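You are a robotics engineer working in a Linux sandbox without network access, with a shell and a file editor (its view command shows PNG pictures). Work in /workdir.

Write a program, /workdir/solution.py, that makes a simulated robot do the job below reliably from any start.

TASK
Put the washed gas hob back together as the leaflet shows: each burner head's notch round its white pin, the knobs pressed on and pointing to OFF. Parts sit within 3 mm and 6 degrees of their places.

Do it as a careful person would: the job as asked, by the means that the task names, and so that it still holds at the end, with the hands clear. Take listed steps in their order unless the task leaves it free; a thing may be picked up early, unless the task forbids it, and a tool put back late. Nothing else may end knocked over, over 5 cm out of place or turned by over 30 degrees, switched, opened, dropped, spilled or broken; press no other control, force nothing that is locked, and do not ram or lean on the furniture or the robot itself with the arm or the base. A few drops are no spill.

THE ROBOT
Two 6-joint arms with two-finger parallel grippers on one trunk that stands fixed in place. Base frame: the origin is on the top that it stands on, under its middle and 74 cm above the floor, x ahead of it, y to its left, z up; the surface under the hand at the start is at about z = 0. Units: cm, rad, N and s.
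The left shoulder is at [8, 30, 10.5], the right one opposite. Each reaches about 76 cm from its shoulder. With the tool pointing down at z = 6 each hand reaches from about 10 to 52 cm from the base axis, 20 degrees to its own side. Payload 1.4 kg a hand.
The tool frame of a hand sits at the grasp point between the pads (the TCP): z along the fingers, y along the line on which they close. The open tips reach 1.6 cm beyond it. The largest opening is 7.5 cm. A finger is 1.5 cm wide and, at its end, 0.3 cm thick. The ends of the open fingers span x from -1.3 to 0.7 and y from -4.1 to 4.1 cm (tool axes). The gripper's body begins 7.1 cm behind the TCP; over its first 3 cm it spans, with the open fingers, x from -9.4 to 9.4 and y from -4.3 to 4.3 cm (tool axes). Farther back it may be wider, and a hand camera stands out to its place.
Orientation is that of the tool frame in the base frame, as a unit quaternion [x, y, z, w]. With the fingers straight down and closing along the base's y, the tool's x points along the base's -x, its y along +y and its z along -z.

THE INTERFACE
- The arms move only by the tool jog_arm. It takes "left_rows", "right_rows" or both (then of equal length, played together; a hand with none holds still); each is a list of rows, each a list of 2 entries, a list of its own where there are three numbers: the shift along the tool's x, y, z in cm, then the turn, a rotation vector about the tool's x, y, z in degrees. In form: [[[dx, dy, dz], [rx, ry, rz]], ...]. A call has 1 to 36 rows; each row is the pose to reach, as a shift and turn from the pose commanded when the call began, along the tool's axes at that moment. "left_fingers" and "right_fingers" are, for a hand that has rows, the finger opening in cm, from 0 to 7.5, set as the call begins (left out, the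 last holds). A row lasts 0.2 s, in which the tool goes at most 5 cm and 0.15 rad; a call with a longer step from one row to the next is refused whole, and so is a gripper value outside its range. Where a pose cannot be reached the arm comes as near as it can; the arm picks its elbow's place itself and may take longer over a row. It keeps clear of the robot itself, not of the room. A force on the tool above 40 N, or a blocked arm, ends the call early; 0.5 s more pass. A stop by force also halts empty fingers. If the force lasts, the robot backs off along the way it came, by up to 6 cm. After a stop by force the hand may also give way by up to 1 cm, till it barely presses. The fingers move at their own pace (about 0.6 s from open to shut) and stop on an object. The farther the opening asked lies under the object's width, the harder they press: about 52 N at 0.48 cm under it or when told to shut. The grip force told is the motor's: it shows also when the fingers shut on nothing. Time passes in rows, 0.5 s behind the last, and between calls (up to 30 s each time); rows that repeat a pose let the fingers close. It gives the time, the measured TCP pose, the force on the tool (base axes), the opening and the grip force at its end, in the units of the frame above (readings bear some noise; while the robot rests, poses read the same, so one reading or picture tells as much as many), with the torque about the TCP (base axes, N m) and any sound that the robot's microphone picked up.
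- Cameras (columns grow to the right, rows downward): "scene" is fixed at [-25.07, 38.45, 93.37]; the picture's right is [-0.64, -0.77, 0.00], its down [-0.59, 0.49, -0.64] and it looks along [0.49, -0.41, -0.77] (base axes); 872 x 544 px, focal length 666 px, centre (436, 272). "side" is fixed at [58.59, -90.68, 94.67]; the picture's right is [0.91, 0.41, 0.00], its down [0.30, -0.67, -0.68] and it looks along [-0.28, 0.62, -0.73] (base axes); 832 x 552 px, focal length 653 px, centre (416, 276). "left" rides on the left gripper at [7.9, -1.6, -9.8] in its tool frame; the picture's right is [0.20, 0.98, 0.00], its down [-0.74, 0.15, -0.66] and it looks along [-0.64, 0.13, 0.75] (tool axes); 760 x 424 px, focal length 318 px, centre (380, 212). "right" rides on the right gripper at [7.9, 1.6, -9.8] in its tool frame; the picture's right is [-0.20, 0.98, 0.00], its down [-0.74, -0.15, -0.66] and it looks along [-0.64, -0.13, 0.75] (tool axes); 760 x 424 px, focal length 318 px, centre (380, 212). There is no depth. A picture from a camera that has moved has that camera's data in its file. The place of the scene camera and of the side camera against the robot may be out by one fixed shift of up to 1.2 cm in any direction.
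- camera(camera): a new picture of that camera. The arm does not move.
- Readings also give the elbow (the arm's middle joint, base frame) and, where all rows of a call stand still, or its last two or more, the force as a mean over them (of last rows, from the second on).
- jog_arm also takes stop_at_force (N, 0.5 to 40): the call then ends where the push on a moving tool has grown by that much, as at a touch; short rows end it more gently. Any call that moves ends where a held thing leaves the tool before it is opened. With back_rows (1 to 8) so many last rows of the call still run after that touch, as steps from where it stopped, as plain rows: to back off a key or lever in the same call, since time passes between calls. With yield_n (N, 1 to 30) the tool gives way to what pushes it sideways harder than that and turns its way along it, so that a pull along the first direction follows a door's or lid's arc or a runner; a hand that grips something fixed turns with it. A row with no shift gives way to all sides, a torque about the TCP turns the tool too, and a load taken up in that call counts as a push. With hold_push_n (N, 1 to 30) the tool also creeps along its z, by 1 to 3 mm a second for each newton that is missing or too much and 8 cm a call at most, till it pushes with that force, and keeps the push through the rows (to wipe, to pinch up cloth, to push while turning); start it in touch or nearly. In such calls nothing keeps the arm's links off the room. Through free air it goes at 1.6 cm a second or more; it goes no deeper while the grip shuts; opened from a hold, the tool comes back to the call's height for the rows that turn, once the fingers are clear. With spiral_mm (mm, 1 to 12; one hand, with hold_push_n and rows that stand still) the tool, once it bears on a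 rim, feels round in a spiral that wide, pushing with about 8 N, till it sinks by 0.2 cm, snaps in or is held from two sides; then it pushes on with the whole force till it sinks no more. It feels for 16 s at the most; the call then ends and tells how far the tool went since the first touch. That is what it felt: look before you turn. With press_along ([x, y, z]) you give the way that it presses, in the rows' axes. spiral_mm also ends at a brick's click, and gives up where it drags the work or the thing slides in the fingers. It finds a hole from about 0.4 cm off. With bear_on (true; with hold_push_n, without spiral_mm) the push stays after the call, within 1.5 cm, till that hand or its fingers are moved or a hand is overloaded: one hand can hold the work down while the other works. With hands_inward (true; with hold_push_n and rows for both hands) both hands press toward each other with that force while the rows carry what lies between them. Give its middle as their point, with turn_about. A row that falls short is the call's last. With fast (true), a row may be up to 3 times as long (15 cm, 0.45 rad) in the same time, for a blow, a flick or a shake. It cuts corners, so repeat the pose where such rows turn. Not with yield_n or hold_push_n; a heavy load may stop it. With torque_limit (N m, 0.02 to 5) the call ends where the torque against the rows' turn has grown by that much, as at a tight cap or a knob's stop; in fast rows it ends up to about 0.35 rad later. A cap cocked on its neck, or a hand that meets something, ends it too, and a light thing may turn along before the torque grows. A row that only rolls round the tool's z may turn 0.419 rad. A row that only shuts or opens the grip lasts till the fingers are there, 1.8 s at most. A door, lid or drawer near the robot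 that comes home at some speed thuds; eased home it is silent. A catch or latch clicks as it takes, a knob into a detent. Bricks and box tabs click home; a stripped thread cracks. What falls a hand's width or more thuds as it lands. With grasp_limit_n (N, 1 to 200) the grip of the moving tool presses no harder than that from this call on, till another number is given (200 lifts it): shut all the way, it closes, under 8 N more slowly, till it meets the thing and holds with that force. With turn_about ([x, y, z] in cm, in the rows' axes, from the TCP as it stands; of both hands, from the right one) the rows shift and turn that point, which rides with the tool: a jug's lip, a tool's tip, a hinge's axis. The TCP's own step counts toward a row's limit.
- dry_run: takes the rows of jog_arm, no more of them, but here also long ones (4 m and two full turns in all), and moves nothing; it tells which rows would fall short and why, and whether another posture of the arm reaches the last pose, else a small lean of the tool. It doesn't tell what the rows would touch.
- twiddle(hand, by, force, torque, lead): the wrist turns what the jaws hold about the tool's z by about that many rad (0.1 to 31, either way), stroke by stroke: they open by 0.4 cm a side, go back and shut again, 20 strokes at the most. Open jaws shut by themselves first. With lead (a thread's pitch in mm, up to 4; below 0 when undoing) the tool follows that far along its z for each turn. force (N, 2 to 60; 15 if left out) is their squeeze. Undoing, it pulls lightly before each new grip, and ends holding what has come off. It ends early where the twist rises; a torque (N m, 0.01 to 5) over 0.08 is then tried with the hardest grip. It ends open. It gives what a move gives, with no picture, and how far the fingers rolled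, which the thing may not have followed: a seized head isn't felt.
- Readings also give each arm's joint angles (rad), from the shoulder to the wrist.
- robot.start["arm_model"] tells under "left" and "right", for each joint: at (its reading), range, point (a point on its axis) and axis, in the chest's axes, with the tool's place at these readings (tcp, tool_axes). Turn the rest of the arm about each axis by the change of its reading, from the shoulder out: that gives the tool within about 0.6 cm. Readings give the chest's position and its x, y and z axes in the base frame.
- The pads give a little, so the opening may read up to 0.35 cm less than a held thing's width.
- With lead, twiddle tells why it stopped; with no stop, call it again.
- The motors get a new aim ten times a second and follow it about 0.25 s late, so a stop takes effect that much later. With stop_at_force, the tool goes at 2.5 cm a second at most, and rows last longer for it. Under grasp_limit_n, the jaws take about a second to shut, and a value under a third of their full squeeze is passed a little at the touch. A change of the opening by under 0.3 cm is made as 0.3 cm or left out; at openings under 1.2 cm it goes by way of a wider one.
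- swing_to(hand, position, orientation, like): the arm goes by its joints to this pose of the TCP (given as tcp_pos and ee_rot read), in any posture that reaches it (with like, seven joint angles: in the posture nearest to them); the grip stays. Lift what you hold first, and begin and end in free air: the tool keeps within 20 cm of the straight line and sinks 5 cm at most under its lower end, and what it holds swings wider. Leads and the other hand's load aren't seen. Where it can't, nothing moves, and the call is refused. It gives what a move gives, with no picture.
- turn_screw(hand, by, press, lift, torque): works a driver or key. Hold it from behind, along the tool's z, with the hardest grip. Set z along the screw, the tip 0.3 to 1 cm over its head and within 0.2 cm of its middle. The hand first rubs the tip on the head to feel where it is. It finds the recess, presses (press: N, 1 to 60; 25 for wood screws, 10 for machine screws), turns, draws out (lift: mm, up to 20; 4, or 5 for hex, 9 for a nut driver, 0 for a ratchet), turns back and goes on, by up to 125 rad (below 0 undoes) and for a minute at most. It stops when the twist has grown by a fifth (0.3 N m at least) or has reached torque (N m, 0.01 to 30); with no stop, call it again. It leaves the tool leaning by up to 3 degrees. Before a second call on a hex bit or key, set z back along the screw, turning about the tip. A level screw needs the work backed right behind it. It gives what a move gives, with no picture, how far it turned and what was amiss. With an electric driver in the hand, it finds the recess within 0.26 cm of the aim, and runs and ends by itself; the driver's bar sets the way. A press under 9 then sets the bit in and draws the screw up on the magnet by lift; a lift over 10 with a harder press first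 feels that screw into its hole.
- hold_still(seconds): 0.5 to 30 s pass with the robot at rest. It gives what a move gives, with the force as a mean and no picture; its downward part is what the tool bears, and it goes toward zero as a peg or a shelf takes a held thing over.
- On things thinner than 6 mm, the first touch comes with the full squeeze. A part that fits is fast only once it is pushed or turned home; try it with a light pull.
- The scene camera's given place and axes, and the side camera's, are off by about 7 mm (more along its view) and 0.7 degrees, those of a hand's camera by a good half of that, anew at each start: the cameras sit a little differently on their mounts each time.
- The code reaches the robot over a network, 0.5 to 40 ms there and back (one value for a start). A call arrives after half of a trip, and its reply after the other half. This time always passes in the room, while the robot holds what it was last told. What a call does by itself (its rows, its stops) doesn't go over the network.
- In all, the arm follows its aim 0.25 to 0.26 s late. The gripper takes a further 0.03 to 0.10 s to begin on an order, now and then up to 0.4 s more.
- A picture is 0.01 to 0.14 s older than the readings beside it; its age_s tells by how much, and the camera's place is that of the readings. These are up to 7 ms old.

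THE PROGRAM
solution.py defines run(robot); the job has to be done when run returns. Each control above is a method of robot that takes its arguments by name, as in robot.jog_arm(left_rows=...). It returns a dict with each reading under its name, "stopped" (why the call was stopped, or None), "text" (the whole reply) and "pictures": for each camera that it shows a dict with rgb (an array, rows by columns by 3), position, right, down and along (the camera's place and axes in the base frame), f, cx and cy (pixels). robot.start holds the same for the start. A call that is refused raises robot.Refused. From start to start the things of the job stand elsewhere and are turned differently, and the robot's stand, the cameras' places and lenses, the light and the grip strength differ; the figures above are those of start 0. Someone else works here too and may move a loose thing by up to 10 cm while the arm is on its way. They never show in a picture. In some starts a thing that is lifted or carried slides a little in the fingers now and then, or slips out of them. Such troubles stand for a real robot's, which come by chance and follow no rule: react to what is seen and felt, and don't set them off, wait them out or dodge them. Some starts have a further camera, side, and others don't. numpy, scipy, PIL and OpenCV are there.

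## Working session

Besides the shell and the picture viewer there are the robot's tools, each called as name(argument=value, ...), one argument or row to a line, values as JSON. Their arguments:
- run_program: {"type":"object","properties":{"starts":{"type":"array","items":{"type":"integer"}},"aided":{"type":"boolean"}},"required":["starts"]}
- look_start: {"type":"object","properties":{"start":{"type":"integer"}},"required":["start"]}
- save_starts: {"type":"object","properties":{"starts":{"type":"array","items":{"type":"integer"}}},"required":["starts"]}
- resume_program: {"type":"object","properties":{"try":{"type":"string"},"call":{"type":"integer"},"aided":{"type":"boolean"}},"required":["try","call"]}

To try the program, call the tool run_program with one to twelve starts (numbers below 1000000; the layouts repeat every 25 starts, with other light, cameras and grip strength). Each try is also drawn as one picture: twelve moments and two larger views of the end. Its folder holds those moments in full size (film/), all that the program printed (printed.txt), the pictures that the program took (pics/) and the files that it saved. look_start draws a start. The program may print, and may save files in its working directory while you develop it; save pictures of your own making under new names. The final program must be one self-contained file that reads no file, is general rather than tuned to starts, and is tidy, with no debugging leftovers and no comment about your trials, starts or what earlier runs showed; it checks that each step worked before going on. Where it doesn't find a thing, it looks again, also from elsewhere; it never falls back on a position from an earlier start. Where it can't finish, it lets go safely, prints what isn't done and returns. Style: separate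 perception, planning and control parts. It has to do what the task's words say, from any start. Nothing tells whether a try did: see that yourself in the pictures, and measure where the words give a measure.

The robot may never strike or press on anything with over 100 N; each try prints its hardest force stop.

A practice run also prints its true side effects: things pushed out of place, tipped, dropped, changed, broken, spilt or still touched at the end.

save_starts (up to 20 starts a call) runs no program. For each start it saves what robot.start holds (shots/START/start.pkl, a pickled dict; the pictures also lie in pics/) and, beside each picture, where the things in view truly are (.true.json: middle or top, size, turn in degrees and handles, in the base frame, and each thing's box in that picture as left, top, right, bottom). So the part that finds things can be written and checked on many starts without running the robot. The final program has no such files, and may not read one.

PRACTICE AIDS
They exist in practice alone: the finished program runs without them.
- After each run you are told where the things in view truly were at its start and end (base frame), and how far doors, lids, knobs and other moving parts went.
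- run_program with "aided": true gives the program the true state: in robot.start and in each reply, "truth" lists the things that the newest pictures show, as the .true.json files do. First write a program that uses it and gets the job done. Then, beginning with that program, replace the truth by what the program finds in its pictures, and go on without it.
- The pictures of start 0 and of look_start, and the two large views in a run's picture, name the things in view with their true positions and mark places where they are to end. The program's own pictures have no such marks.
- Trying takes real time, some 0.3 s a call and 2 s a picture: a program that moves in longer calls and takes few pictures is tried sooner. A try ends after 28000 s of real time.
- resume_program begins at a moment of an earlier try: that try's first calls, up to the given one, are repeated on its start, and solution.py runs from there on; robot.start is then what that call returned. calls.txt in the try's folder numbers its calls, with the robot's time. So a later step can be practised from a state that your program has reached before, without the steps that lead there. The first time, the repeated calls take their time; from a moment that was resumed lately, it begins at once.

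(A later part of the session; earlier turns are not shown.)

```bash
cd /workdir/dev; cat p5_map.py; cat p6_scene.py | head -250
```

```text
# ======================================================================================
# Perception: where the things are, and how the cameras and arms err
# ======================================================================================


class Estimate:
    """A Kalman filter. Each owner (a thing, an arm or a fixed camera) has some numbers in it."""

    def __init__(self):
        self.mean, self.covariance, self.owners = np.zeros(0), np.zeros((0, 0)), []

    def index(self, owner):
        return np.flatnonzero([other == owner for other in self.owners])

    def of(self, owner):
        return self.mean[self.index(owner)]

    def forget(self, owner):
        keep = np.array([other != owner for other in self.owners], bool)
        self.mean, self.covariance = self.mean[keep], self.covariance[np.ix_(keep, keep)]
        self.owners = [other for other in self.owners if other != owner]

    def enter(self, owner, mean, spread):
        self.forget(owner)
        self.mean = np.r_[self.mean, mean]
        self.covariance = block_diag(self.covariance, np.diag(np.square(spread)))
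        self.owners += [owner] * len(spread)


class Thing:
    """The hob or a part. Its numbers in the estimate are its place and how it is turned from its first guess.

    A part that has gone `astray` may lie at any height and askew; any other lies flat on the table.
    """

    def __init__(self, estimate, kind, astray=False):
        self.estimate, self.kind, self.shape, self.astray = estimate, kind, kind.shape, astray
        self.axes, self.merit, self.examined = np.eye(3), 0.0, False

    def place(self, v):
        return pose(v[:3], self.axes @ turn(v[3:]))

    @property
    def pose(self):
        return self.place(self.estimate.of(self))

    @property
    def doubtful(self):
        """Whether it is an unconfirmed find of the kind that is often mistaken."""
        return self.astray and not self.examined and self.merit < 1

    @property
    def toppled(self):
        return bool(self.kind.topples) and tilt_of(self.pose) > TOPPLED

    def guess(self, T, across, yaw=rad(10), height=0.02, tilt=rad(0.2)):
        """Forgets what was known of its place: it is at T, give or take these spreads."""
        self.axes = T[:3, :3]
        self.estimate.enter(self, np.r_[T[:3, 3], 0, 0, 0],
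                            [across, across, height, tilt, tilt, yaw if self.kind.period else 1e-3])
        return self

    def lies_flat(self, T):
        return abs(T[2, 3]) < 0.7 and tilt_of(T) < rad(8 if self.kind.radius < 5 else 3)

    def near(self, T, across):
        """A part lies about at T."""
        if self.astray:
            return self.guess(T, across, height=1.2, tilt=rad(12))
        return self.guess(flat(*T[:2, 3], 0, yaw_of(T)), across, height=0.12, tilt=rad(0.3))


class Sighting:
    """A thing fitted to a view, within what the estimate allows.

    `riders` are shapes fixed to the thing, each with its pose on it; they are fitted along with it.
    Shapes `around` it are given likewise, but only hide it.
    `hiding` are shapes that may stand in the way, each with its pose in the camera's frame.
    The fit sets out from the pose `start` if there is one; if not, the thing is searched for.
    """

    GOOD = 0.74

    def __init__(self, view, thing, riders=(), around=(), hiding=(), tags=None, start=None):
        self.view, self.thing, estimate = view, thing, thing.estimate
        camera, own = estimate.index(view.owner), estimate.index(thing)
        self.index = np.r_[camera, own]
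        mean = np.r_[estimate.mean[self.index], np.zeros(6)]

        def seen(v):
            return inv(view.place(v[:len(camera)]) @ from_twist(v[-6:])) @ thing.place(v[len(camera):-6])

        expected = seen(mean)
        slopes = np.array([twist(inv(expected) @ seen(mean + h)) for h in 1e-5 * np.eye(len(mean))]).T / 1e-5
        prior = block_diag(estimate.covariance[np.ix_(self.index, self.index)], np.diag(view.wobble ** 2))
        self.slopes, self.root = slopes[:, :-6], np.linalg.cholesky(slopes @ prior @ slopes.T)
        self.doubt = np.linalg.norm(self.root[:3], 2)
        self.at = lambda x: expected @ from_twist(self.root @ x)
        group = [(thing.shape, np.eye(4))] + list(riders)
        self.targets = [self._target(member, group + list(around), list(hiding), tags) for member in group]
        if start is None:
            self.fit = self._search()
        else:
            start = inv(view.place(mean[:len(camera)])) @ start
            self.fit = Fit(self.targets, np.ones(6), np.linalg.solve(self.root, twist(inv(expected) @ start)))
        self.seen, self.score, self.shown = self.at(self.fit.x), self.fit.score, self.fit.shown
        self.surprise = norm(self.fit.x)

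    def _target(self, member, group, hiding, tags):
        def others(x):
            return [(other[0], self.at(x) @ other[1]) for other in group if other is not member] + hiding

        return Target(self.view, member[0], lambda x: self.at(x) @ member[1], others, tags)

    def _search(self):
        """Fits from the expected pose and then from others, each first shifted about in the picture."""
        draws, fits = np.random.default_rng(0).normal(0, 1.3, (12, 6)), []
        for start in np.r_[np.zeros((1, 6)), draws]:
            edges = [target.edges(start) for target in self.targets]
            if sum(len(e.at) for e in edges) < 8:
                return Fit(self.targets, np.ones(6), start, reaches=(2,)) if not fits else max(fits, key=Fit.merit)
            at = [np.concatenate([e.project(target.seen(start + h)) for target, e in zip(self.targets, edges)])
                  for h in np.r_[np.zeros((1, 6)), 0.01 * np.eye(6)]]
            moves = (np.array(at[1:]) - at[0]) / 0.01
            shifts = moves.mean(1)
            warp = np.sqrt(np.square(moves - shifts[:, None]).sum((0, 2)).mean())
            shift = best_shift(edges, max(3 * np.linalg.norm(shifts, 2), 4) + norm(start @ shifts))[0]
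            start = start + shifts @ np.linalg.solve(shifts.T @ shifts + np.eye(2), shift)
            fits.append(Fit(self.targets, np.ones(6), start, (9, 6, 4, 3, 2, 2) if warp > 3 else (5, 3, 2, 2)))
            if fits[-1].score > self.GOOD or len(fits) > 2 + 2 * warp:
                break
        return max(fits, key=Fit.merit)

    def agreement(self, *tags):
        """How well the thing's edges of these tags are borne out."""
        edges = self.fit.edges[0]
        chosen = edges.tagged(*tags)
        return edges.agreement()[chosen].sum() / (chosen.sum() + 1)

    def shows(self, *tags):
        """Whether enough of these edges should be in the picture to judge by."""
        return self.fit.edges[0].tagged(*tags).sum() > 7

    def merit(self):
        return self.score + self.agreement("mark", "notch") / 4 + self.shows("spigot") * (self.agreement("spigot") - 0.45) / 3

    def support(self):
        """Like the score, but edges that fall on one another in the picture count once."""
        edges = self.fit.edges[0]
        firm = (edges.sign != 0) | (not edges.shape.dark)
        cells = np.round(edges.at[firm] / max(3, 0.4 * self.resolution)) @ (1, 1e4)
        _, cell, counts = np.unique(cells, return_inverse=True, return_counts=True)
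        return (edges.agreement()[firm] / counts[cell]).sum() / (len(counts) + 1)

    def accept(self):
        """Lets the estimate learn from this sighting."""
        estimate = self.thing.estimate
        gain = np.linalg.solve(self.root, self.slopes @ estimate.covariance[self.index]).T
        estimate.mean = estimate.mean + gain @ self.fit.x
        estimate.covariance = estimate.covariance + gain @ (self.fit.covariance - np.eye(6)) @ gain.T

    @property
    def resolution(self):
        """Pixels to the cm."""
        return self.view.f / self.seen[2, 3]

    def tone(self):
        """The colour of the thing's top, as a share of that of the bare ground round it."""
        kind, hiding = self.thing.kind, self.targets[0].others(self.fit.x)
        around = turns(2, rad(range(0, 360, 9)))[:, 0]
        face = kind.face[0] * around + kind.face[1] * UP
        ground = np.concatenate([(kind.radius + gap + 2 * self.thing.astray) * around for gap in (1.3, 2.1, 2.9)])
        colours = []
        for points, others in ((face, hiding), (ground, [*hiding, (kind.shape, self.seen)])):
            points = apply(self.seen, points)
            points = points[self.view.in_sight(points, others)]
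            if not len(points):
                return np.ones(3)
            colours.append(np.median(self.view.read(self.view.pixels(points), self.view.rgb), axis=0) + 1)
        return colours[0] / colours[1]

    @property
    def pose(self):
        """The thing's pose as this camera has it; the arm that took the picture errs alike nearby."""
        return self.view.place(self.thing.estimate.of(self.view.owner)) @ self.seen


class Plan:
    """A view laid flat on level planes, to search them for outlines."""

    def __init__(self, view, camera, cell, reach=85):
        self.view, self.camera, self.cell = view, camera, cell
        xs, ys = np.arange(-30, reach, 2.0), np.arange(-reach - 20, reach + 21, 2.0)
        coarse = np.stack(np.meshgrid(xs, ys, [2.0], indexing="ij"), -1)[:, :, 0]
        sight = coarse - camera[:3, 3]
        usable = view.in_sight(apply(inv(camera), coarse.reshape(-1, 3))).reshape(coarse.shape[:2])
        usable &= -sight[..., 2] > 0.28 * norm(sight)
        self.grid = np.zeros((0, 0, 2))
        if usable.any():
            low, high = coarse[usable].min(0)[:2] - 8, coarse[usable].max(0)[:2] + 8
            self.grid = np.stack(np.meshgrid(*(np.arange(a, b, cell) for a, b in zip(low, high)), indexing="ij"), -1)
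            self.grid = self.grid.astype(np.float32)
            blur = 0.35 * cell * view.f / np.quantile(norm(sight[usable]), 0.2)
            self.image = cv2.GaussianBlur(np.log(view.grey + 30), (0, 0), max(blur, 0.4))

    def edges(self, z, faint):
        """Direction towards the brighter side, and strength from 0 to 1, of the edges on the plane at z."""
        points = apply(inv(self.camera), np.dstack([self.grid, np.full(self.grid.shape[:2], z)]))
        pixels = self.view.pixels(points)
        level = cv2.GaussianBlur(self.view.read(pixels, self.image), (0, 0), 0.6)
        gx, gy = (cv2.Sobel(level, cv2.CV_32F, *d, ksize=3) / 4 for d in ((0, 1), (1, 0)))
        size = np.hypot(gx, gy) + 1e-6
        return gx / size, gy / size, np.minimum(size / faint, 1) * (self.view.inside(pixels) & (points[..., 2] > 1))

    @staticmethod
    def facing(edges, angle, signed):
        gx, gy, strength = edges
        match = gx * np.float32(np.cos(angle)) + gy * np.float32(np.sin(angle))
        match = np.square(np.square(np.square(np.maximum(match, 0) if signed else match)))
        return cv2.dilate((match * strength).astype(np.float32), cv2.getStructuringElement(cv2.MORPH_CROSS, (3, 3)))

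    def fetch(self, layer, offset):
        """For each cell, the layer's value at that offset from it."""
        i, j = np.round(np.divide(offset, self.cell))
        return cv2.warpAffine(layer, np.float32([[1, 0, -j], [0, 1, -i]]), layer.shape[::-1], flags=cv2.INTER_NEAREST)

    def circles(self, circles, signed, level=0.0):
        """For each cell, how well it is the middle of circles (radius, z of near half, z of far half, bright side)."""
        total, count = 0, 24
        away = self.grid - self.camera[:2, 3].astype(np.float32)
        for radius, near, far, bright in circles:
            edges = [self.edges(level + z, 0.2 if signed else 0.1) for z in (near, far)]
            for a in np.arange(count) * 2 * np.pi / count:
                out = np.array([np.cos(a), np.sin(a)], np.float32)
                halves = [self.fetch(self.facing(e, a + np.pi * (bright < 0), signed), radius * out) for e in edges]
                total = total + np.where(away @ out < -radius, *halves)
        return total / (count * len(circles))

    def peaks(self, scores, least, most):
        top = (scores >= cv2.dilate(scores, np.ones((11, 11), np.uint8))) & (scores > least)
        found = sorted(zip(scores[top].tolist(), self.grid[top].tolist()), reverse=True)
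        return found[:most]

    def hobs(self):
        """The likeliest poses of the hob, the best first."""
        if not self.grid.size:
            return []
        edges = self.edges(HOB_TOP, 0.1)
        burners = [self.circles([*HOB.circles, (1.9 if size == "large" else 1.3, CUP_TOP, CUP_TOP, 1),
                                 (1.4 if size == "large" else 0.8, CUP_TOP, CUP_TOP, 1)], False, HOB_TOP) for size in BURNERS]
        found = []
        for yaw in rad(np.arange(-90, 91, 2.0)):
            axes, total = turn((0, 0, yaw))[:2, :2], 0
            for k in (0, 1):
                layer = self.facing(edges, yaw + k * np.pi / 2, False)
                along = np.linspace(-0.95, 0.95, 16)[:, None] * HOB_HALF[1 - k] * axes[:, 1 - k]
                side = sum(self.fetch(layer, offset) for offset in along) / 16
                total = total + sum(self.fetch(side, sign * HOB_HALF[k] * axes[:, k]) for sign in (1, -1))
            total = total + 2 * sum(self.fetch(layer, axes @ at) for layer, at in zip(burners, BURNERS.values()))
            found += [(score, *at, yaw) for score, at in self.peaks(total, 1.0, 2)]
        distinct = []
        for _, x, y, yaw in sorted(found, reverse=True):
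            if all(np.hypot(x - T[0, 3], y - T[1, 3]) + 20 * abs(yaw - yaw_of(T)) > 3 for T in distinct):
                distinct.append(flat(x, y, HOB_TOP, yaw))
        return distinct[:5]


def likely_turns(view, kind, seen, hiding=()):
    """The turns about its own axis that lay a part's details best on the picture."""
    step = rad({"head": 2, "support": 5, "knob": 10}[kind.family])
    angles = np.arange(0, kind.period - 1e-6, step)
    scores = []
    for angle in angles:
        agreement = Edges(view, kind.shape, seen @ flat(0, 0, 0, angle), hiding, TURNED_TAGS).measure(3).agreement(1.5)
        scores.append(agreement.sum() / (len(agreement) + 3))
    scores = np.array(scores)
    peaks = np.flatnonzero((scores >= np.roll(scores, 1)) & (scores >= np.roll(scores, -1)))
    return angles[peaks[np.argsort(-scores[peaks])[:3]]]


def examine(view, thing, T, hiding):
    """Fits a part that is about at T and turned anyhow about its axis. Returns the sighting that its guess is left at."""
    kind = thing.kind
    sighting = Sighting(view, thing.near(T, 3.0), hiding=hiding, tags=ROUND_TAGS, start=T)
    if not kind.period or sighting.score < 0.3 or kind.family == "head" and sighting.resolution < SHARP:
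        return sighting
    options = [sighting.pose @ flat(0, 0, 0, angle) for angle in likely_turns(view, kind, sighting.seen, hiding)]
    trials = [Sighting(view, thing.near(option, 3.0), hiding=hiding, start=option) for option in options]
    best = int(np.argmax([trial.merit() for trial in trials]))
    thing.near(options[best], 3.0)
    return trials[best]


def fallen_poses(kind, askew):
    """How a part may lie on the ground after a fall; if `askew`, also where something props it up."""
    tilts = (0, *kind.topples, 14, 32) if askew else (0, *kind.topples)
    return [shifted(kind.lying(turn((0, 0, rad(heading))) @ turn((rad(tilt), 0, 0))), -0.7 * UP * (tilt in (14, 32)))
            for tilt in tilts for heading in range(0, 360, 360 if tilt % 180 == 0 else 30 if tilt > 32 else 45)]


def likely_poses(view, camera, kind, poses, reach):
    """Shifts these poses of a part by up to `reach` to where its outline best matches a view. Gives the best first."""
    bare, found = copy.copy(view), []
    bare.blockers = []
    for T in poses:
        seen = inv(camera) @ T
        edges = Edges(bare, kind.shape, seen, tags=ROUND_TAGS)
        if len(edges.at) > 0.6 * edges.total:
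            shift, share = best_shift([edges], reach * view.f / seen[2, 3])
            ray = camera[:3, :3] @ view.rays(view.pixels(seen[None, :3, 3]) + shift)[0]
            found.append((share, pose(camera[:3, 3] + ray * (T - camera)[2, 3] / min(ray[2], -0.1), T[:3, :3])))
    return [T for share, T in sorted(found, key=lambda each: -each[0]) if share > 0.4]
class HandView(View):
    """A picture of a hand's camera, which is placed by the arm's joints."""

    def __init__(self, picture, hand):
        super().__init__(picture)
        self.owner, self.wobble = hand.side, np.r_[[0.1] * 3, [rad(0.3)] * 3]
        self.arm, self.q, self.mount, self.opening = hand.nominal, hand.q, hand.mount, hand.opening

    def place(self, errors):
        return self.arm.erring(errors).tool(self.q) @ self.mount

    def fingers(self, mount):
        return [(shape, inv(mount) @ pose((0, sign * self.opening / 2, 0))) for sign, shape in FINGERS.items()]


def fit_mount(views):
    """Where a hand's camera truly sits in the tool's frame, from the outlines of the fingers; None if they don't show."""
    told = views[0].mount

    def target(view, k):
        return Target(view.pinned(told), view.fingers(told)[k][0], lambda x: view.fingers(told @ from_twist(x))[k][1])

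    targets = [target(view, k) for view in views for k in (0, 1)]
    for each in targets:
        each.view.blockers = []
    fits = [Fit(targets, [0.4] * 3 + [rad(0.3)] * 3, (*start, 0, 0, 0, 0), (10, 6, 3, 2, 2))
            for start in itertools.product((-0.4, 0, 0.4), repeat=2)]
    best = max(fits, key=lambda fit: fit.score)
    return told @ from_twist(best.x) if best.score > 0.6 else None


def measure(view, kind, expected, across, angle, hiding=()):
    """Fits a part that is about at `expected` in the camera's frame, give or take these spreads.

    Its surroundings hide the same pieces of it wherever the fit takes it, so that it gains nothing by sinking.
    """
    pinned, hiding = view.pinned(inv(expected)), [(shape, inv(expected) @ T) for shape, T in hiding]
    turned = np.diff(kind.shape.slots[:2]) * (0, 1, -1) if kind.family == "head" else [0]
    parts = [Thing(Estimate(), kind).guess(flat(0, 0, 0, yaw), across, angle, across, angle) for yaw in turned]
    return max((Sighting(pinned, part, around=[(shape, inv(part.pose) @ T) for shape, T in hiding]) for part in parts),
               key=Sighting.merit)


def plausible(sighting, least=0.66):
    """Whether what was fitted looks like that kind of part, in outline and in colour."""
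    kind, tone = sighting.thing.kind, sighting.tone()
    sharp, upright = sighting.resolution >= SHARP, tilt_of(sighting.pose) < TOPPLED
    if kind.family == "head":
        low, high = 0.42 if upright and not sharp else 0.28, 1.5
    else:
        low, high = 0, 0.85 if sharp or kind is RING else 0.55
    unmarked = kind is KNOB and upright and sighting.agreement("mark") < 0.3
    score = min(sighting.score, sighting.support() + 0.03) if sighting.thing.astray else sighting.score
    return (score > least and sighting.shown > 0.4 and low < tone.mean() < high and tone.max() < 1.4 * tone.min()
            and not unmarked)


class Scene:
    """All that is known of the table: the hob, the parts that lie about and the parts that are in place."""

    def __init__(self):
        self.estimate, self.hands = Estimate(), {}
        self.hob, self.loose, self.placed, self.views = None, [], [], []
        self.doubts, self.fallen = [], set()

    def add_hand(self, hand):
        self.hands[hand.side] = hand
        self.estimate.enter(hand.side, Arm.USUAL_ERRORS, Arm.ERROR_SPREADS)

    def arm(self, hand):
        return hand.nominal.erring(self.estimate.of(hand.side))

    def camera(self, view):
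        return view.place(self.estimate.of(view.owner))

    def view(self, name, picture):
        if name in self.hands:
            view = HandView(picture, self.hands[name])
            view.blockers = view.fingers(view.mount) + [(PALM, inv(view.mount))]
        else:
            view = View(picture)
            view.owner = name
            if not len(self.estimate.index(name)):
                self.estimate.enter(name, np.zeros(6), [0.9, 0.9, 1.1] + [rad(0.6)] * 3)
        world = inv(self.camera(view))
        view.blockers += [(MAST, world)]
        view.blockers += [(self.arm(hand).body(hand.q, whole=side != name), world) for side, hand in self.hands.items()]
        return view

    def keep(self, view):
        """Keeps a view, to tell later where the table is bare."""
        view.layers.clear()
        self.views = self.views[-24:] + [view]

    def assembly(self):
        """The shapes of the hob and of what is in place on it, with their poses."""
        return [(shape, self.hob.pose @ T) for shape, T in [(HOB.shape, np.eye(4)), *self.placed]] if self.hob else []

    def things(self, without=None, doubtful=True):
        """The shapes on the table with their poses."""
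        things = [(part.shape, part.pose) for part in self.loose if part is not without and (doubtful or not part.doubtful)]
        return things + ([] if without is self.hob else self.assembly())

    def hiding(self, view, without=None):
        """What may hide something in a view, with poses in the camera's frame."""
        world, hand = inv(self.camera(view)), self.hands.get(view.owner)
        things = [(shape, world @ T) for shape, T in self.things(without, doubtful=False)]
        if hand and hand.load and without is not hand:
            things.append((hand.load.shape, inv(view.mount) @ hand.held))
        return things

    def find_hob(self, view):
        for T in Plan(view, self.camera(view), 0.4).hobs():
            hob = Thing(self.estimate, HOB).guess(T, 3.0, rad(4))
            sighting = Sighting(view, hob, start=None if view.owner in self.hands else T)
            if sighting.score > 0.68 and sighting.shown > 0.4 and sighting.agreement("cup") > 0.6:
                sighting.accept()
                self.hob = hob
                return
            self.estimate.forget(hob)

    def sight_hob(self, view, hiding=()):
        """Finds the hob in a view, learning from it how that camera errs. None if it doesn't show well."""
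        sighting = Sighting(view, self.hob, self.placed, hiding=self.hiding(view, self.hob) + list(hiding))
        if sighting.score < (0.45 if sighting.doubt < 0.5 else 0.58) or sighting.fit.count < 50 or sighting.surprise > 7:
            return None
        sighting.accept()
        return sighting

    def on_table(self, points):
        """Which of these points are where a loose part can lie: on the table, but not under the hob or the leaflet."""
        x, y, _ = apply(inv(self.hob.pose), points).T
        return (x > TABLE_FRONT) & (x < WALL_AT - 1) & ((x < -HOB_HALF[0] - 1) | (np.abs(y) > HOB_HALF[1] + 1))

    def search(self, view, kinds):
        """Looks for parts of these kinds all over the table in a view, and adds them to the loose ones."""
        camera = self.camera(view)
        plan, hiding = Plan(view, camera, 0.25), [(shape, inv(camera) @ T) for shape, T in self.assembly()]
        for kind in kinds if plan.grid.size else ():
            peaks = plan.peaks(plan.circles(kind.circles, kind.shape.dark), 0.55, 40)
            spots = np.array([(*at, kind.height / 2) for _, at in peaks]).reshape(-1, 3)
            for at in spots[self.on_table(spots) & view.in_sight(apply(inv(camera), spots), hiding)][:5]:
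                part = Thing(self.estimate, kind)
                sighting = examine(view, part, flat(*at[:2]), hiding)
                self.estimate.forget(part)
                if plausible(sighting):
                    self._note(part, sighting)

    def search_astray(self, view, kind, near):
        """Looks for a part that may lie anyhow, on the table or on the hob, within two hands' widths of a place."""
        camera, hiding = self.camera(view), self.hiding(view)
        spots = np.array([(x, y, z) for x in range(-20, 21, 5) for y in range(-20, 21, 5) for z in (0, 5, 7.5)
                          if np.hypot(x, y) < 23]) + (*near[:2], 0)
        outside = (np.abs(apply(inv(self.hob.pose), spots)[:, :2]) - HOB_HALF).max(1)
        usable = np.where(spots[:, 2] > 0, outside < 1, self.on_table(spots) | (np.abs(outside) <= 1))
        usable &= view.in_sight(apply(inv(camera), spots + UP))
        poses = [shifted(T, spot) for spot, askew in zip(spots[usable], outside[usable] < 2 * kind.radius)
                 for T in fallen_poses(kind, askew)]
        tried = [T[:3, 3] for shape, T in self.things(doubtful=False) if shape is kind.shape] * 4
        fresh = (T for T in likely_poses(view, camera, kind, poses, 3.6) if sum(norm(T[:3, 3] - at) < 2.5 for at in tried) < 4)
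        for T in itertools.islice(fresh, 16):
            tried.append(T[:3, 3])
            part = Thing(self.estimate, kind, astray=True)
            sighting = examine(view, part, T, hiding)
            self.estimate.forget(part)
            if plausible(sighting, 0.6) and self.rests(kind, sighting.pose):
                self._note(part, sighting, 0.06 * np.exp(-np.square(norm(T[:2, 3] - near[:2]) / 12)))

    def rests(self, kind, T):
        """Whether a part at T would lie on something, within nothing, and no more askew than it can."""
        points = apply(T, kind.shape.samples[:, :3])
        things = self.things(doubtful=False)
        gap = min(shape.distance(place, points).min() for shape, place in things)
        twins = [place for shape, place in things if shape is kind.shape and norm((place - T)[:3, 3]) < 1.5]
        behind = min(shape.distance(self.hob.pose, points).min() for shape in (STANDS, WALL))
        steady = gap < 1.5 or np.abs(tilt_of(T) - rad([0, *kind.topples])).min() < rad(12)
        return (-1.2 < min(gap, points[:, 2].min()) < 2.2 and behind > -1.5 and steady and not twins
                and apply(inv(self.hob.pose), T[:3, 3])[0] > TABLE_FRONT)

    def _note(self, part, sighting, bonus=0.0):
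        """Keeps a find, unless a better one has its place."""
        T = sighting.pose
        part.merit = sighting.score * min(1, sighting.shown / 0.8) ** 0.5 - 0.5 / sighting.resolution + bonus
        part.merit -= 0.06 * sum(kind is part.kind and norm(T[:3, 3] - at) < 4 for kind, at in self.doubts)
        part.astray = part.astray and not part.lies_flat(T)
        rivals = [other for other in self.loose
                  if norm((other.pose - T)[:2, 3]) < 0.7 * (other.kind.radius + part.kind.radius)]
        if all(part.merit > other.merit for other in rivals):
            for other in rivals:
                self.remove(other)
            self.loose.append(part.near(T, 1.0))

    def add(self, kind, T, astray=False):
        """Notes a part that the robot itself has left at T."""
        part = Thing(self.estimate, kind, astray).near(T, 1.0)
        part.merit = 1.0
        self.loose.append(part)
        return part

    def remove(self, part):
        self.loose.remove(part)
        self.estimate.forget(part)

    def dismiss(self, part):
        """Drops a find that wasn't borne out. The same find counts for less the next time."""
        self.doubts.append((part.kind, part.pose[:3, 3]))
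        self.remove(part)

    def parts(self, kind, merit=0.0):
        """The finds of a kind, the surest first, but before them any that lies on the hob."""
        return sorted((part for part in self.loose if part.kind is kind and part.merit > merit),
                      key=lambda part: -part.merit - (part.pose[2, 3] > HOB_TOP - 1))

    def sight_part(self, view, part):
        """Finds a loose part from close by, where it was or near it. None if it isn't there."""
        hiding, before = self.hiding(view, part), part.pose
        sighting = Sighting(view, part, hiding=hiding) if part.examined else None
        if not (sighting and sighting.score > 0.55 and sighting.shown > 0.3 and sighting.surprise < 4.5):
            sighting = Sighting(view, part.near(before, 1.0), hiding=hiding, tags=ROUND_TAGS)
            sighting = examine(view, part, self._likeliest(view, part, sighting.pose, hiding), hiding)
            if part.astray and part.lies_flat(sighting.pose):
                part.astray = False
                sighting = examine(view, part, sighting.pose, hiding)
            if not plausible(sighting, 0.6):
                part.near(before, 1.0)
                return None
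        sighting.accept()
        part.merit = max(part.merit, sighting.score)
        part.examined |= sighting.resolution >= (SHARP if part.kind.radius < 5 else 0.7 * SHARP)
        return sighting

    def _likeliest(self, view, part, T, hiding):
        """The pose T, unless a part of this kind has had a fall and this one turns out to lie in another way."""
        kind = part.kind
        if kind not in self.fallen or not kind.topples:
            return T
        part.astray, (x, y, z) = True, apply(T, kind.waist)
        poses = [shifted(each, (x, y, z - 1 if z > 4 else 0)) for each in fallen_poses(kind, False)]
        options = [T, poses[0], poses[-1]] + likely_poses(view, self.camera(view), kind, poses[1:-1], 1.5)[:4]
        return max((examine(view, part, option, hiding) for option in options), key=Sighting.merit).pose

    def sight_load(self, view):
        """The pose in the tool's frame of the part that the view's hand holds, or None if it isn't there."""
        hand = self.hands[view.owner]
        expected, hiding = inv(view.mount) @ hand.held, self.hiding(view, hand)
        sighting = measure(view, hand.load, expected, 0.15, rad(2.5), hiding)
        for across, angle in ((0.4, rad(4)), (0.5, rad(12))):
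            if sighting.score < 0.65:
                wider = measure(view, hand.load, expected, across, angle, hiding)
                sighting = wider if wider.score > sighting.score + 0.06 else sighting
```

```bash
cd /workdir/dev; sed -n '250,270p' p6_scene.py; cat p7_plan.py
```

```text
                sighting = wider if wider.score > sighting.score + 0.06 else sighting
        return view.mount @ sighting.seen if sighting.score > 0.38 else None

    def is_bare(self, at, radius):
        """Whether one of the views of the table shows it bare all over this circle."""
        grid = np.stack(np.meshgrid(*[np.arange(-radius, radius, 0.4)] * 2, [0.0]), -1)[:, :, 0]
        within = norm(grid) < radius
        for view in self.views:
            points = apply(inv(self.camera(view)), grid + (*at[:2], 0))
            if view.in_sight(points[within]).mean() > 0.97 and view.f / points[..., 2].max() > 3:
                colours = np.log(view.read(view.pixels(points), view.rgb) + 30)
                detail = cv2.GaussianBlur(colours, (0, 0), 0.8) - cv2.GaussianBlur(colours, (0, 0), 3)
                if np.abs(detail[within]).max() < 0.1 and np.ptp(np.median(colours[within], axis=0)) < 0.35:
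                    return True
        return False
# ======================================================================================
# Planning: clearances, paths, grasps and places to look from
# ======================================================================================

TALLEST = 6.3


def finger_spheres(opening):
    """Spheres (x, y, z, radius) in the tool's frame that outline both fingers."""
    levels, rows = np.array(FINGER_LEVELS[::-1]), []
    for z in (FINGER_TIP - 0.13, 0.2, -1.4, -3.3, -5.3):
        back, front, outer = (np.interp(z, levels[:, 0], levels[:, k]) for k in (1, 2, 4))
        rows += [(x, sign * (opening / 2 + outer - 0.13), z, 0.13)
                 for x in np.linspace(back + 0.13, front - 0.13, 3) for sign in (1, -1)]
    return np.array(rows)


def load_spheres(kind, held):
    """Spheres in the tool's frame that outline a held part."""
    a = np.linspace(0, 2 * np.pi, 16, endpoint=False)
    low = {"head": HEAD_BOTTOM, "cap": CAP_BOTTOM}.get(kind.family, 0)
    rings = ((kind.radius, low), (kind.radius, kind.height), (kind.radius / 2, 0))
    points = np.concatenate([np.c_[r * np.cos(a), r * np.sin(a), 0 * a + z] for r, z in rings])
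    return np.c_[apply(held, points), np.zeros(len(points))]


class Planner:
    """Plans for one arm among obstacles, each a shape with its pose."""

    PALM_SPHERES = np.array([(x, y, -9.4, 3.0) for x in (-7, -2) for y in (-3.5, 0, 3.5)]
                            + [(8.5, 1.2, -10.8, 3.1), (8.5, -1.2, -10.8, 3.1), (4, 0, -13, 2.4)])
    MARGIN = 2.0

    def __init__(self, arm, obstacles, opening=7.5, load=None):
        self.arm, self.obstacles, self.opening = arm, obstacles, opening
        self.load = np.zeros((0, 4)) if load is None else load_spheres(*load)
        self.spheres = np.r_[finger_spheres(opening), self.PALM_SPHERES, self.load]

    def distance(self, points):
        """From each point to the nearest obstacle or the table."""
        return np.min([points[..., 2]] + [shape.distance(T, points) for shape, T in self.obstacles], axis=0)

    def clearances(self, q):
        """How far the arm and its load stay from the obstacles, from the table and from the robot itself."""
        links, radii = link_spheres(self.arm.links(q))
        points = np.concatenate([carried(self.arm.tool(q), self.spheres), links], -2)
        radii = np.r_[self.spheres[:, 3], radii]
        return ((self.distance(points) - radii).min(-1), (points[..., 2] - radii).min(-1),
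                self.arm.leeway(q, self.opening, self.load))

    def rate(self, T, least=0.12):
        """What it costs to hold the tool at these poses: more the tighter it gets, and inf if it can't be done."""
        q, stretch = self.arm.solve(T)
        room = self.arm.room(q)
        able = (stretch > 0.7) & (room > 0.06)
        cost = np.full(able.shape, np.inf)
        if able.any():
            clear, height, own = self.clearances(q[able])
            clear = np.where(clear < height - 1e-6, clear, np.maximum(clear, 3))
            soft = 2 * np.exp(-clear / 0.6) + 6 * np.exp(-own / 0.8) + 2 * np.exp(-room[able] / 0.1)
            soft += 3 * np.exp(-stretch[able] / 2.5) + 0.05 * np.square(q[able][:, 4:]).sum(1)
            cost[able] = np.where((clear > least) & (height > 0.05) & (own > 0), soft, np.inf)
        return cost

    def _vias(self, start, goal):
        """Postures to pass through, each with what it costs: raised ones, and dearer ones strewn round both ends."""
        vias = []
        for like, out, up in itertools.product((start, goal, (start + goal) / 2), range(12, 37, 6), range(21, 38, 4)):
            shoulder, elbow, stretch = self.arm.bend(out, up)
            pitch = like[1:4].sum() - shoulder - elbow
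            kept = min(pitch, self.arm.high[3] - 0.1)
            if stretch > 2:
                vias.append([like[0], shoulder, elbow, kept, *like[4:], 0.02 * up + 2 * (pitch - kept)])
        strewn = np.random.default_rng(0).normal((0, -0.15, -0.1, 0, 0, 0), (0.15, 0.2, 0.2, 0.25, 0.2, 0.3), (40, 6))
        vias = np.r_[vias, np.c_[np.r_[start + strewn, goal + strewn], np.ones(80)]]
        vias = vias[(self.arm.room(vias[:, :6]) > 0.05) & (vias[:, 2] > -1.1)]
        return vias[:, :6], vias[:, 6]

    def path(self, start, goal):
        """Postures to pass through in straight joint moves, or None. It keeps low, yet above whatever may lie about."""
        ends = np.array([start, goal])
        tips, (clear, height, own) = self.arm.tool(ends)[:, :3, 3], self.clearances(ends)

        def allowed(q):
            offsets = self.arm.tool(q)[:, None, :3, 3] - tips
            away, aside = norm(offsets), np.maximum(norm(offsets[..., :2]) - 3, 0)
            needs = (np.minimum(self.MARGIN, (clear - 0.2 + 0.15 * away).min(1)),
                     np.minimum(TALLEST + 1, (height - 0.5 + 0.35 * aside).min(1)),
                     np.minimum(1.2, (own - 0.3 + 0.1 * away).min(1)))
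            return np.all(np.greater_equal(self.clearances(q), needs), axis=0)

        @functools.cache
        def free(i, j):
            return allowed(np.linspace(nodes[i], nodes[j], int(np.abs(nodes[j] - nodes[i]).max() / 0.035) + 2)).all()

        vias, tolls = self._vias(start, goal)
        usable = allowed(vias)
        nodes = np.r_[ends, vias[usable]]
        costs = norm((nodes[:, None] - nodes) * (1, 1, 1, 0.4, 0.3, 0.2)) + np.r_[0.1, 0.1, tolls[usable]]
        for _ in range(600):
            route, before = [1], dijkstra(costs, indices=0, return_predecessors=True)[1]
            if before[1] < 0:
                break
            while route[0]:
                route.insert(0, before[route[0]])
            blocked = [leg for leg in zip(route, route[1:]) if not free(*leg)]
            if not blocked:
                return nodes[route[1:]]
            costs[tuple(zip(*blocked))] = np.inf
        return None

    def lookouts(self):
        """Postures from which the hand's camera overlooks the table."""
        grid = itertools.product(range(-135, 136, 15), (17, 23, 30, 37, 45), (12, 17, 24), (-15, 0, 15, 30), range(-90, 91, 45))
        azimuth, out, z, lean, aside = np.array(list(grid), float).T
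        at = self.arm.base + np.c_[out * np.cos(rad(azimuth)), out * np.sin(rad(azimuth)), z]
        q, stretch = self.arm.solve(poses(at, tool_axes(rad(azimuth + aside), rad(lean))))
        q = q[(stretch > 3) & (self.arm.room(q) > 0.12)]
        clear, height, own = self.clearances(q)
        return q[(clear > 3.5) & (height > TALLEST + 3) & (own > 2)]


def prospect(cameras, points):
    """How well each of these hand camera poses shows each point, from 0 to 1, fingers allowed for."""
    sight = points - cameras[:, None, :3, 3]
    right, down, along = np.moveaxis(sight @ cameras[:, :3, :3], -1, 0)
    framed = (np.abs(right) < along) & (down > -0.58 * along) & (down < 0.55 * along)
    framed &= (down < 0.03 * along) | (np.abs(right) > 0.6 * along)
    return framed * np.clip((-sight[..., 2] / norm(sight) - 0.35) / 0.3, 0, 1) * np.minimum(1, 30 / norm(sight))


class Hold:
    """A way to hold a part: the tool's pose in the part's frame, and what speaks against it.

    The fingers shut across `heading` on the upright line through `at`, and reach down to the height `tip`.
    If they come `askew` to that, the part swings into line as they shut.
    """

    def __init__(self, at, heading, lean, tip, width, opening, cost, seats=True, askew=0.0):
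        axes = tool_axes(heading + askew, rad(lean))
        self.heading, self.swing, self.away = heading, flat(*at, 0, askew) @ flat(-at[0], -at[1]), UP
        corners = np.array([(x, 0, FINGER_TIP) for x in FINGER_LEVELS[0][1:3]]) @ axes.T
        contact = axes @ (0.07 + 0.35 * np.clip(lean / 20, -1, 1), 0, FINGER_TIP)
        self.tool = pose((at[0] - contact[0], at[1] - contact[1], tip - corners[:, 2].min()), axes)
        self.width, self.opening, self.cost = width, opening, cost + ((lean - 5) / 28) ** 2
        self.seating_cost = (max(0, lean - 25) / 10) ** 2 if seats else np.inf


def holds(kind):
    """All ways to hold a kind of part. The dearer ones open less, or take it higher, for where there is little room."""
    leans, family, R = range(-30, 41, 5), kind.family, kind.radius
    if family == "ring":
        return [Hold((0, side * (R - 0.12)), 0, lean, 0.55, 0.24, 2.2, 0) for side in (1, -1) for lean in leans]
    if family == "cap":
        return [Hold((0, 0), 0, lean, 0.62, 2 * R, min(7.5, 2 * R + gap), cost)
                for gap, cost in ((2, 0), (0.9, 1.5)) for lean in leans]
    if family == "head":
        return [Hold((0, 0), rad(180 + aside + back), lean, tip, 2 * R, min(7.5, 2 * R + gap),
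                     cost + (aside / 70) ** 2 + back / 180)
                for gap, tip, cost in ((2, 1.35, 0), (0.9, 1.75, 2)) for aside in range(-56, 57, 8) for back in (0, 180)
                for lean in leans]
    if family == "knob":
        ways = ((0, 1.7, 3.1, 0), (0, 2.0, 2.1, 1.5), (0.7, 2.0, 2.1, 3), (-0.7, 2.0, 2.1, 3))
        return ([Hold((along, 0), heading, lean, tip, 1.1, opening, cost)
                 for along, tip, opening, cost in ways for heading in (0, np.pi) for lean in leans]
                + [Hold((0, 0), rad(heading), lean, 0.4, 3.45, 5.2, 3, False) for heading in range(0, 360, 15) for lean in leans])
    return [Hold((out, 0), rad(back), lean, 4.9, 0.73, 2.8, (out - 3.2) / 2 + abs(askew) / 4 + (back == 0) / 4,
                 not askew, rad(askew))
            for out in (3.2, 5.2) for back in (0, 180) for askew in (0, -12, 12, -24, 24) for lean in range(-25, 61, 5)]


def symmetries(kind):
    """The turns about its axis that leave a part as it is."""
    return poses(np.zeros(3), turns(2, np.arange(0, 2 * np.pi - 1e-6, kind.period or rad(10))))


HOLDS = {kind: holds(kind) for kind in KINDS}


def rate_holds(arm, obstacles, kind, T, rise, chosen=None):
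    """For each hold of a part at T: the least cost of it there and `rise` above, and the part's pose that gives it."""
    options, frames = HOLDS[kind], T @ symmetries(kind)
    chosen = np.ones(len(options), bool) if chosen is None else chosen
    costs = np.full((len(options), len(frames)), np.inf)
    for opening in {hold.opening for hold in options}:
        rows = np.flatnonzero(chosen & [hold.opening == opening for hold in options])
        if len(rows):
            planner = Planner(arm, obstacles, opening)
            tools = frames @ np.array([options[i].tool for i in rows])[:, None]
            raised = poses(tools[..., :3, 3] + rise * T[:3, 2], tools[..., :3, :3])
            costs[rows] = planner.rate(tools) + planner.rate(raised)
    return costs.min(1), frames[costs.argmin(1)]


class Seat:
    """A part's place on the hob."""

    # For each family: the heights it is carried to and lined up at, that of the rim it has to pass, the one under
    # which it is in, and the degrees it is canted by on the way in (below 0 if it goes round the rim, not into it).
    ENTRIES = {"ring": (4.4, 1.1, 0.44, 0.25, -3), "head": (2.8, 1.7, 1.17, 0.3, 6), "cap": (2.4, 1.15, 0.66, 0.42, 6),
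               "support": (6.3, 2.4, 1.73, 0.5, -2.5), "knob": (2.8, 1.5, 1.0, 0.45, 0)}

    def __init__(self, name, kind, at, z=0.0, yaw=0.0):
        self.name, self.kind, self.pose = name, kind, flat(*at, z, rad(yaw))
        self.high, self.low, self.rim, self.entered, self.cant = self.ENTRIES[kind.family]

    def fits(self, off):
        """Whether a part that is off its place by this pose sits right. All but a support are centred by their seat."""
        return (norm(off[:2, 3]) < (0.22 if self.kind is SUPPORT else 0.3) and -0.35 < off[2, 3] < 0.22
                and tilt_of(off) < rad(2.4 if self.kind.radius > 5 else 4.5) and abs(yaw_of(off)) < rad(4))

    def settled(self, off):
        """Where in its seat a part most likely lies that is seen to be off it by this pose."""
        return flat(*off[:2, 3] * (0.8 if self.kind is SUPPORT else 0.3), 0, yaw_of(off))

    def way_in(self, heading):
        """Poses, from the seat, that work a part in though it is a few millimetres off.

        It comes down canted and to one side, so that its lower edge dips past the rim. It is drawn across till
        that edge meets the wall, which centres it, and is then righted.
        """
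        along = turn((0, 0, heading))[:, 0]
        stages = ((-0.3, self.low, 1), (-0.3, self.rim - 0.1, 1), (0.55, self.rim - 0.3, 1), (0.3, 0.1, 0.3), (0, -0.15, 0))
        return np.array([pose(aside * along + z * UP, turn(np.cross(UP, along) * rad(self.cant) * share))
                         for aside, z, share in stages])


STEPS = [[Seat(f"the {size} burner's spill ring", RING, at) for size, at in BURNERS.items()],
         *([Seat(f"the {size} burner head", HEADS[size], at, CUP_TOP - HEAD_BOTTOM, 180)] for size, at in BURNERS.items()),
         *([Seat(f"the {size} burner cap", CAPS[size], at, 3.07)] for size, at in BURNERS.items()),
         [Seat(f"the {size} burner's pan support", SUPPORT, at, yaw=45) for size, at in BURNERS.items()],
         [Seat(f"the {side} knob", KNOB, at, 0.27) for side, at in zip(("left", "right"), SPINDLES)]]
PICK_RISE = 4.0


def parked(hand):
    """The posture in which an arm waits, drawn in and turned outwards."""
    return np.array([rad(40) * np.sign(hand.nominal.base[1]), -0.7, 0.62, 1.35, 0, 0])


def obstacles(scene, hand, without=None):
    """What a hand has to keep clear of while the other arm waits."""
    waiting = [(scene.arm(other).body(parked(other)), np.eye(4)) for other in scene.hands.values() if other is not hand]
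    return scene.things(without) + waiting + [(STANDS, scene.hob.pose), (WALL, scene.hob.pose), (MAST, np.eye(4))]


def planner_for(scene, hand, opening=None, without=None):
    load = (hand.load, hand.held) if hand.load else None
    return Planner(scene.arm(hand), obstacles(scene, hand, without), hand.opening if opening is None else opening, load)


def outlooks(scene, hand):
    """Postures from which a hand overlooks the table, and its camera's poses there."""
    arm = scene.arm(hand)
    postures = Planner(arm, obstacles(scene, hand) + [(BACKDROP, scene.hob.pose)]).lookouts()
    return postures, arm.tool(postures) @ hand.mount


def exposure(scene, camera, part):
    """The share of a part's rim that nothing known hides from a camera."""
    a = np.linspace(0, 2 * np.pi, 12, endpoint=False)
    rays = apply(part.pose, np.c_[np.cos(a), np.sin(a), 0 * a] * part.kind.radius + 0.3 * UP) - camera[:3, 3]
    return np.all([shape.entry(T, camera[:3, 3], rays) > 1 for shape, T in scene.things(part, False)], axis=0).mean()


def close_looks(scene, part, busy):
    """Hands and postures to look at a part from close by, the best first. `busy` is the hand last in use."""
    grid = itertools.product(rad(range(0, 360, 20)), rad(range(-20, 51, 10)), (0, 3.5, 7, 11, 15), (9, 11.5, 15))
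    heading, lean, short, z = np.array(list(grid)).T
    middle, options = part.pose[:3, 3], []
    rim = middle + turns(2, rad(range(0, 360, 60)))[:, 0] * (part.kind.radius + 1)
    tools = poses(middle + np.c_[-short * np.cos(heading), -short * np.sin(heading), z], tool_axes(heading, lean))
    for hand in scene.hands.values():
        planner, cameras = planner_for(scene, hand, 7.5), tools @ hand.mount
        postures, worth = planner.arm.solve(tools)[0], prospect(cameras, np.r_[rim, [middle] * 3]).mean(1)
        costs = planner.rate(tools, least=1.5) + (hand is not busy) + 0.15 * norm(postures - hand.q)
        costs += np.where(worth > 0.3, 6 * (1 - worth) + 0.3 * norm(cameras[:, :3, 3] - middle), np.inf)
        options += [(costs[i] + 6 * (1 - exposure(scene, cameras[i], part)), hand, postures[i])
                    for i in np.argsort(costs)[:25] if np.isfinite(costs[i])]
    return [option[1:] for option in sorted(options, key=lambda option: option[0])]


class Grasp:
    """A plan to take a part that lies at `origin` with a hold, and to bring it to `goal`."""

    def __init__(self, hand, hold, origin, goal, cost):
        self.hand, self.hold, self.origin, self.goal, self.cost = hand, hold, origin, goal, cost


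def failure_costs(hand, tools, failed):
    """For each column of tool poses, a cost for being like those that have failed before."""
    unlike = [np.square((tools - T)[..., :3, :] * (2, 2, 2, 0.3)).sum((2, 3)) for other, T in failed if other is hand]
    return 3 * sum((np.exp(-each).sum(0) for each in unlike), np.zeros(tools.shape[1]))


class Ratings:
    """What all holds of a part cost for a hand, with the part at one place."""

    def __init__(self, scene, hand, part, T, rise, chosen=None):
        self.hand, self.holds = hand, HOLDS[part.kind]
        self.costs, self.frames = rate_holds(scene.arm(hand), obstacles(scene, hand, part), part.kind, T, rise, chosen)
        self.able = np.isfinite(self.costs)

    @classmethod
    def at_seat(cls, scene, hand, part, seat, chosen=None):
        ratings = cls(scene, hand, part, scene.hob.pose @ seat.pose, seat.high, chosen)
        ratings.costs += [hold.seating_cost for hold in ratings.holds]
        ratings.able = np.isfinite(ratings.costs)
        return ratings

    def best(self, count):
        """Marks the cheapest holds."""
        costs = self.costs + [hold.cost for hold in self.holds]
        return self.able & (costs <= np.sort(costs)[:count][-1])

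    def towards(self, there, failed=()):
        """The best grasp from here to there."""
        costs = self.costs + there.costs + [hold.cost for hold in self.holds]
        tools = np.array([self.frames, there.frames]) @ np.array([hold.tool for hold in self.holds])
        costs += failure_costs(self.hand, tools, failed)
        i = costs.argmin()
        return Grasp(self.hand, self.holds[i], self.frames[i], there.frames[i], costs[i])


def plan_direct(scene, part, seats, busy, failed):
    """The best grasp that brings a part straight to one of the seats, and that seat."""
    options = []
    for hand in scene.hands.values():
        here = Ratings(scene, hand, part, part.pose, PICK_RISE)
        for seat in seats:
            options.append((here.towards(Ratings.at_seat(scene, hand, part, seat, here.able), failed), seat))
    return min(options, key=lambda option: option[0].cost + 0.4 * (option[0].hand is not busy))


def free_spots(scene, kind, hands, near, without=None, margin=2.5):
    """Bare spots on the table that these hands reach at ease, the best first."""
    spots = np.array(list(itertools.product(np.arange(14, 50, 3.0), np.arange(-60, 61, 3.0), [0.5])))
    spots = spots[scene.on_table(spots)]
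    room = np.min([shape.distance(T, spots) for shape, T in obstacles(scene, hands[0], without)], axis=0) - kind.radius
    strain = np.mean([np.square((norm(spots - hand.nominal.base) - 31) / 7) for hand in hands], axis=0)
    x, y, _ = apply(inv(scene.hob.pose), spots).T
    room = np.min([room, x - TABLE_FRONT - kind.radius, TABLE_SIDE - np.abs(y) - kind.radius], axis=0)
    rank = np.where(room > margin, strain + 6 / np.maximum(room, 1) + norm(spots - near) / 30, np.inf)
    while np.isfinite(rank.min()):
        spot, bare = spots[rank.argmin()], scene.is_bare(spots[rank.argmin()], kind.radius + 1.5)
        rank[norm(spots - spot) < (7 if bare else 1)] = np.inf
        if bare:
            yield spot


def plan_relays(scene, part, seat, failed):
    """Grasps that bring a part to a spot on the table from which it can go to its seat, each with the cost of both."""
    kind, hands = part.kind, list(scene.hands.values())
    takes = [Ratings(scene, hand, part, part.pose, PICK_RISE) for hand in hands]
    sets = [Ratings.at_seat(scene, hand, part, seat) for hand in hands]
    first, last = (min(ratings, key=lambda each: each.costs.min()) for ratings in (takes, sets))
    for spot in itertools.islice(free_spots(scene, kind, [first.hand, last.hand], part.pose[:3, 3], part), 8):
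        options = []
        for yaw in np.arange(0, kind.period or 1e-3, rad(30)):
            T = flat(*spot[:2], 0, yaw)
            there = first.towards(Ratings(scene, first.hand, part, T, PICK_RISE, first.best(60)), failed)
            onward = Ratings(scene, last.hand, part, T, PICK_RISE, last.best(60)).towards(last)
            options.append((there, there.cost + onward.cost))
        grasp, cost = min(options, key=lambda option: option[1])
        if np.isfinite(cost):
            yield grasp, cost


def toppled_holds(part):
    """Ways to hold a toppled part round its waist, with the fingers shutting along a level line."""
    kind, T = part.kind, part.pose
    (x, y, z), width = apply(T, kind.waist), 2 * kind.radius - 0.05
    across = np.arctan2(T[1, 2], T[0, 2]) + rad(range(0, 360, 20 if tilt_of(T) > rad(165) else 180))
    for heading, lean in itertools.product(across, range(-45, 46, 5)):
        hold = Hold((x, y), heading, lean, max(0.17, z - 0.9), width, min(7.5, width + 2), 0)
        hold.tool, hold.away, hold.cost = inv(T) @ hold.tool, T[2, :3], (lean / 28) ** 2
        yield hold


def turnings(kind, hold, spheres):
    """The poses over the table to which a held part can be turned by leaning the hand, each with its cost."""
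    for lean in range(-70, 71, 5):
        T = kind.lying(tool_axes(hold.heading, rad(lean)) @ hold.tool[:3, :3].T)
        fall = max(0.15, 0.5 - (carried(T @ hold.tool, spheres)[:, 2] - spheres[:, 3]).min())
        tilt = np.degrees(tilt_of(T))
        yield hold.cost + tilt / 6 + 8 * (tilt > 80) + 1.5 * fall + (lean / 40) ** 2, shifted(T, fall * UP)


def plan_righting(scene, part, hand, failed):
    """The best grasp that turns a toppled part as far upright as the hand can, and lets it go low over a bare spot.

    Where it may well fall back, it is left to face so that the next try gets farther.
    """
    kind, options, best = part.kind, list(toppled_holds(part)), Grasp(hand, None, None, None, np.inf)
    planner = Planner(scene.arm(hand), obstacles(scene, hand, part), options[0].opening)
    spots = list(itertools.islice(free_spots(scene, kind, [hand], part.pose[:3, 3], part, 4), 3))
    frames = np.array([flat(*spot[:2], 0, rad(yaw)) for spot in spots for yaw in range(0, 360, 15)])
    tools, ways = np.array([hold.tool for hold in options]), [list(turnings(kind, hold, planner.spheres)) for hold in options]

    def rate(T):
        return planner.rate(T) + planner.rate(poses(T[..., :3, 3] + PICK_RISE * UP, T[..., :3, :3]))

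    takes = rate(part.pose @ tools) + failure_costs(hand, part.pose @ tools[None], failed)
    if not spots or np.isinf(takes.min()):
        return best
    again = rate(frames[:, None] @ kind.lying(part.pose[:3, :3]) @ tools) + [min(way[0] for way in each) for each in ways]
    choices = [(take + cost, hold, T) for take, hold, each in zip(takes, options, ways) for cost, T in each]
    for cost, hold, T in sorted(choices, key=lambda choice: choice[0])[:150]:
        if cost < best.cost:
            total = cost + rate(frames @ T @ hold.tool) + (again.min(1) if tilt_of(T) > rad(45) else 0)
            if total.min() < best.cost:
                best = Grasp(hand, hold, part.pose, frames[total.argmin()] @ T, total.min())
    return best


def like(period, T, planned):
    """The pose T of a part, turned about its axis by whole periods (by anything if 0) to be nearest the planned one."""
    extra = yaw_of(inv(planned) @ T)
    return T @ flat(0, 0, 0, (wrap(extra, period) if period else 0) - extra)
```

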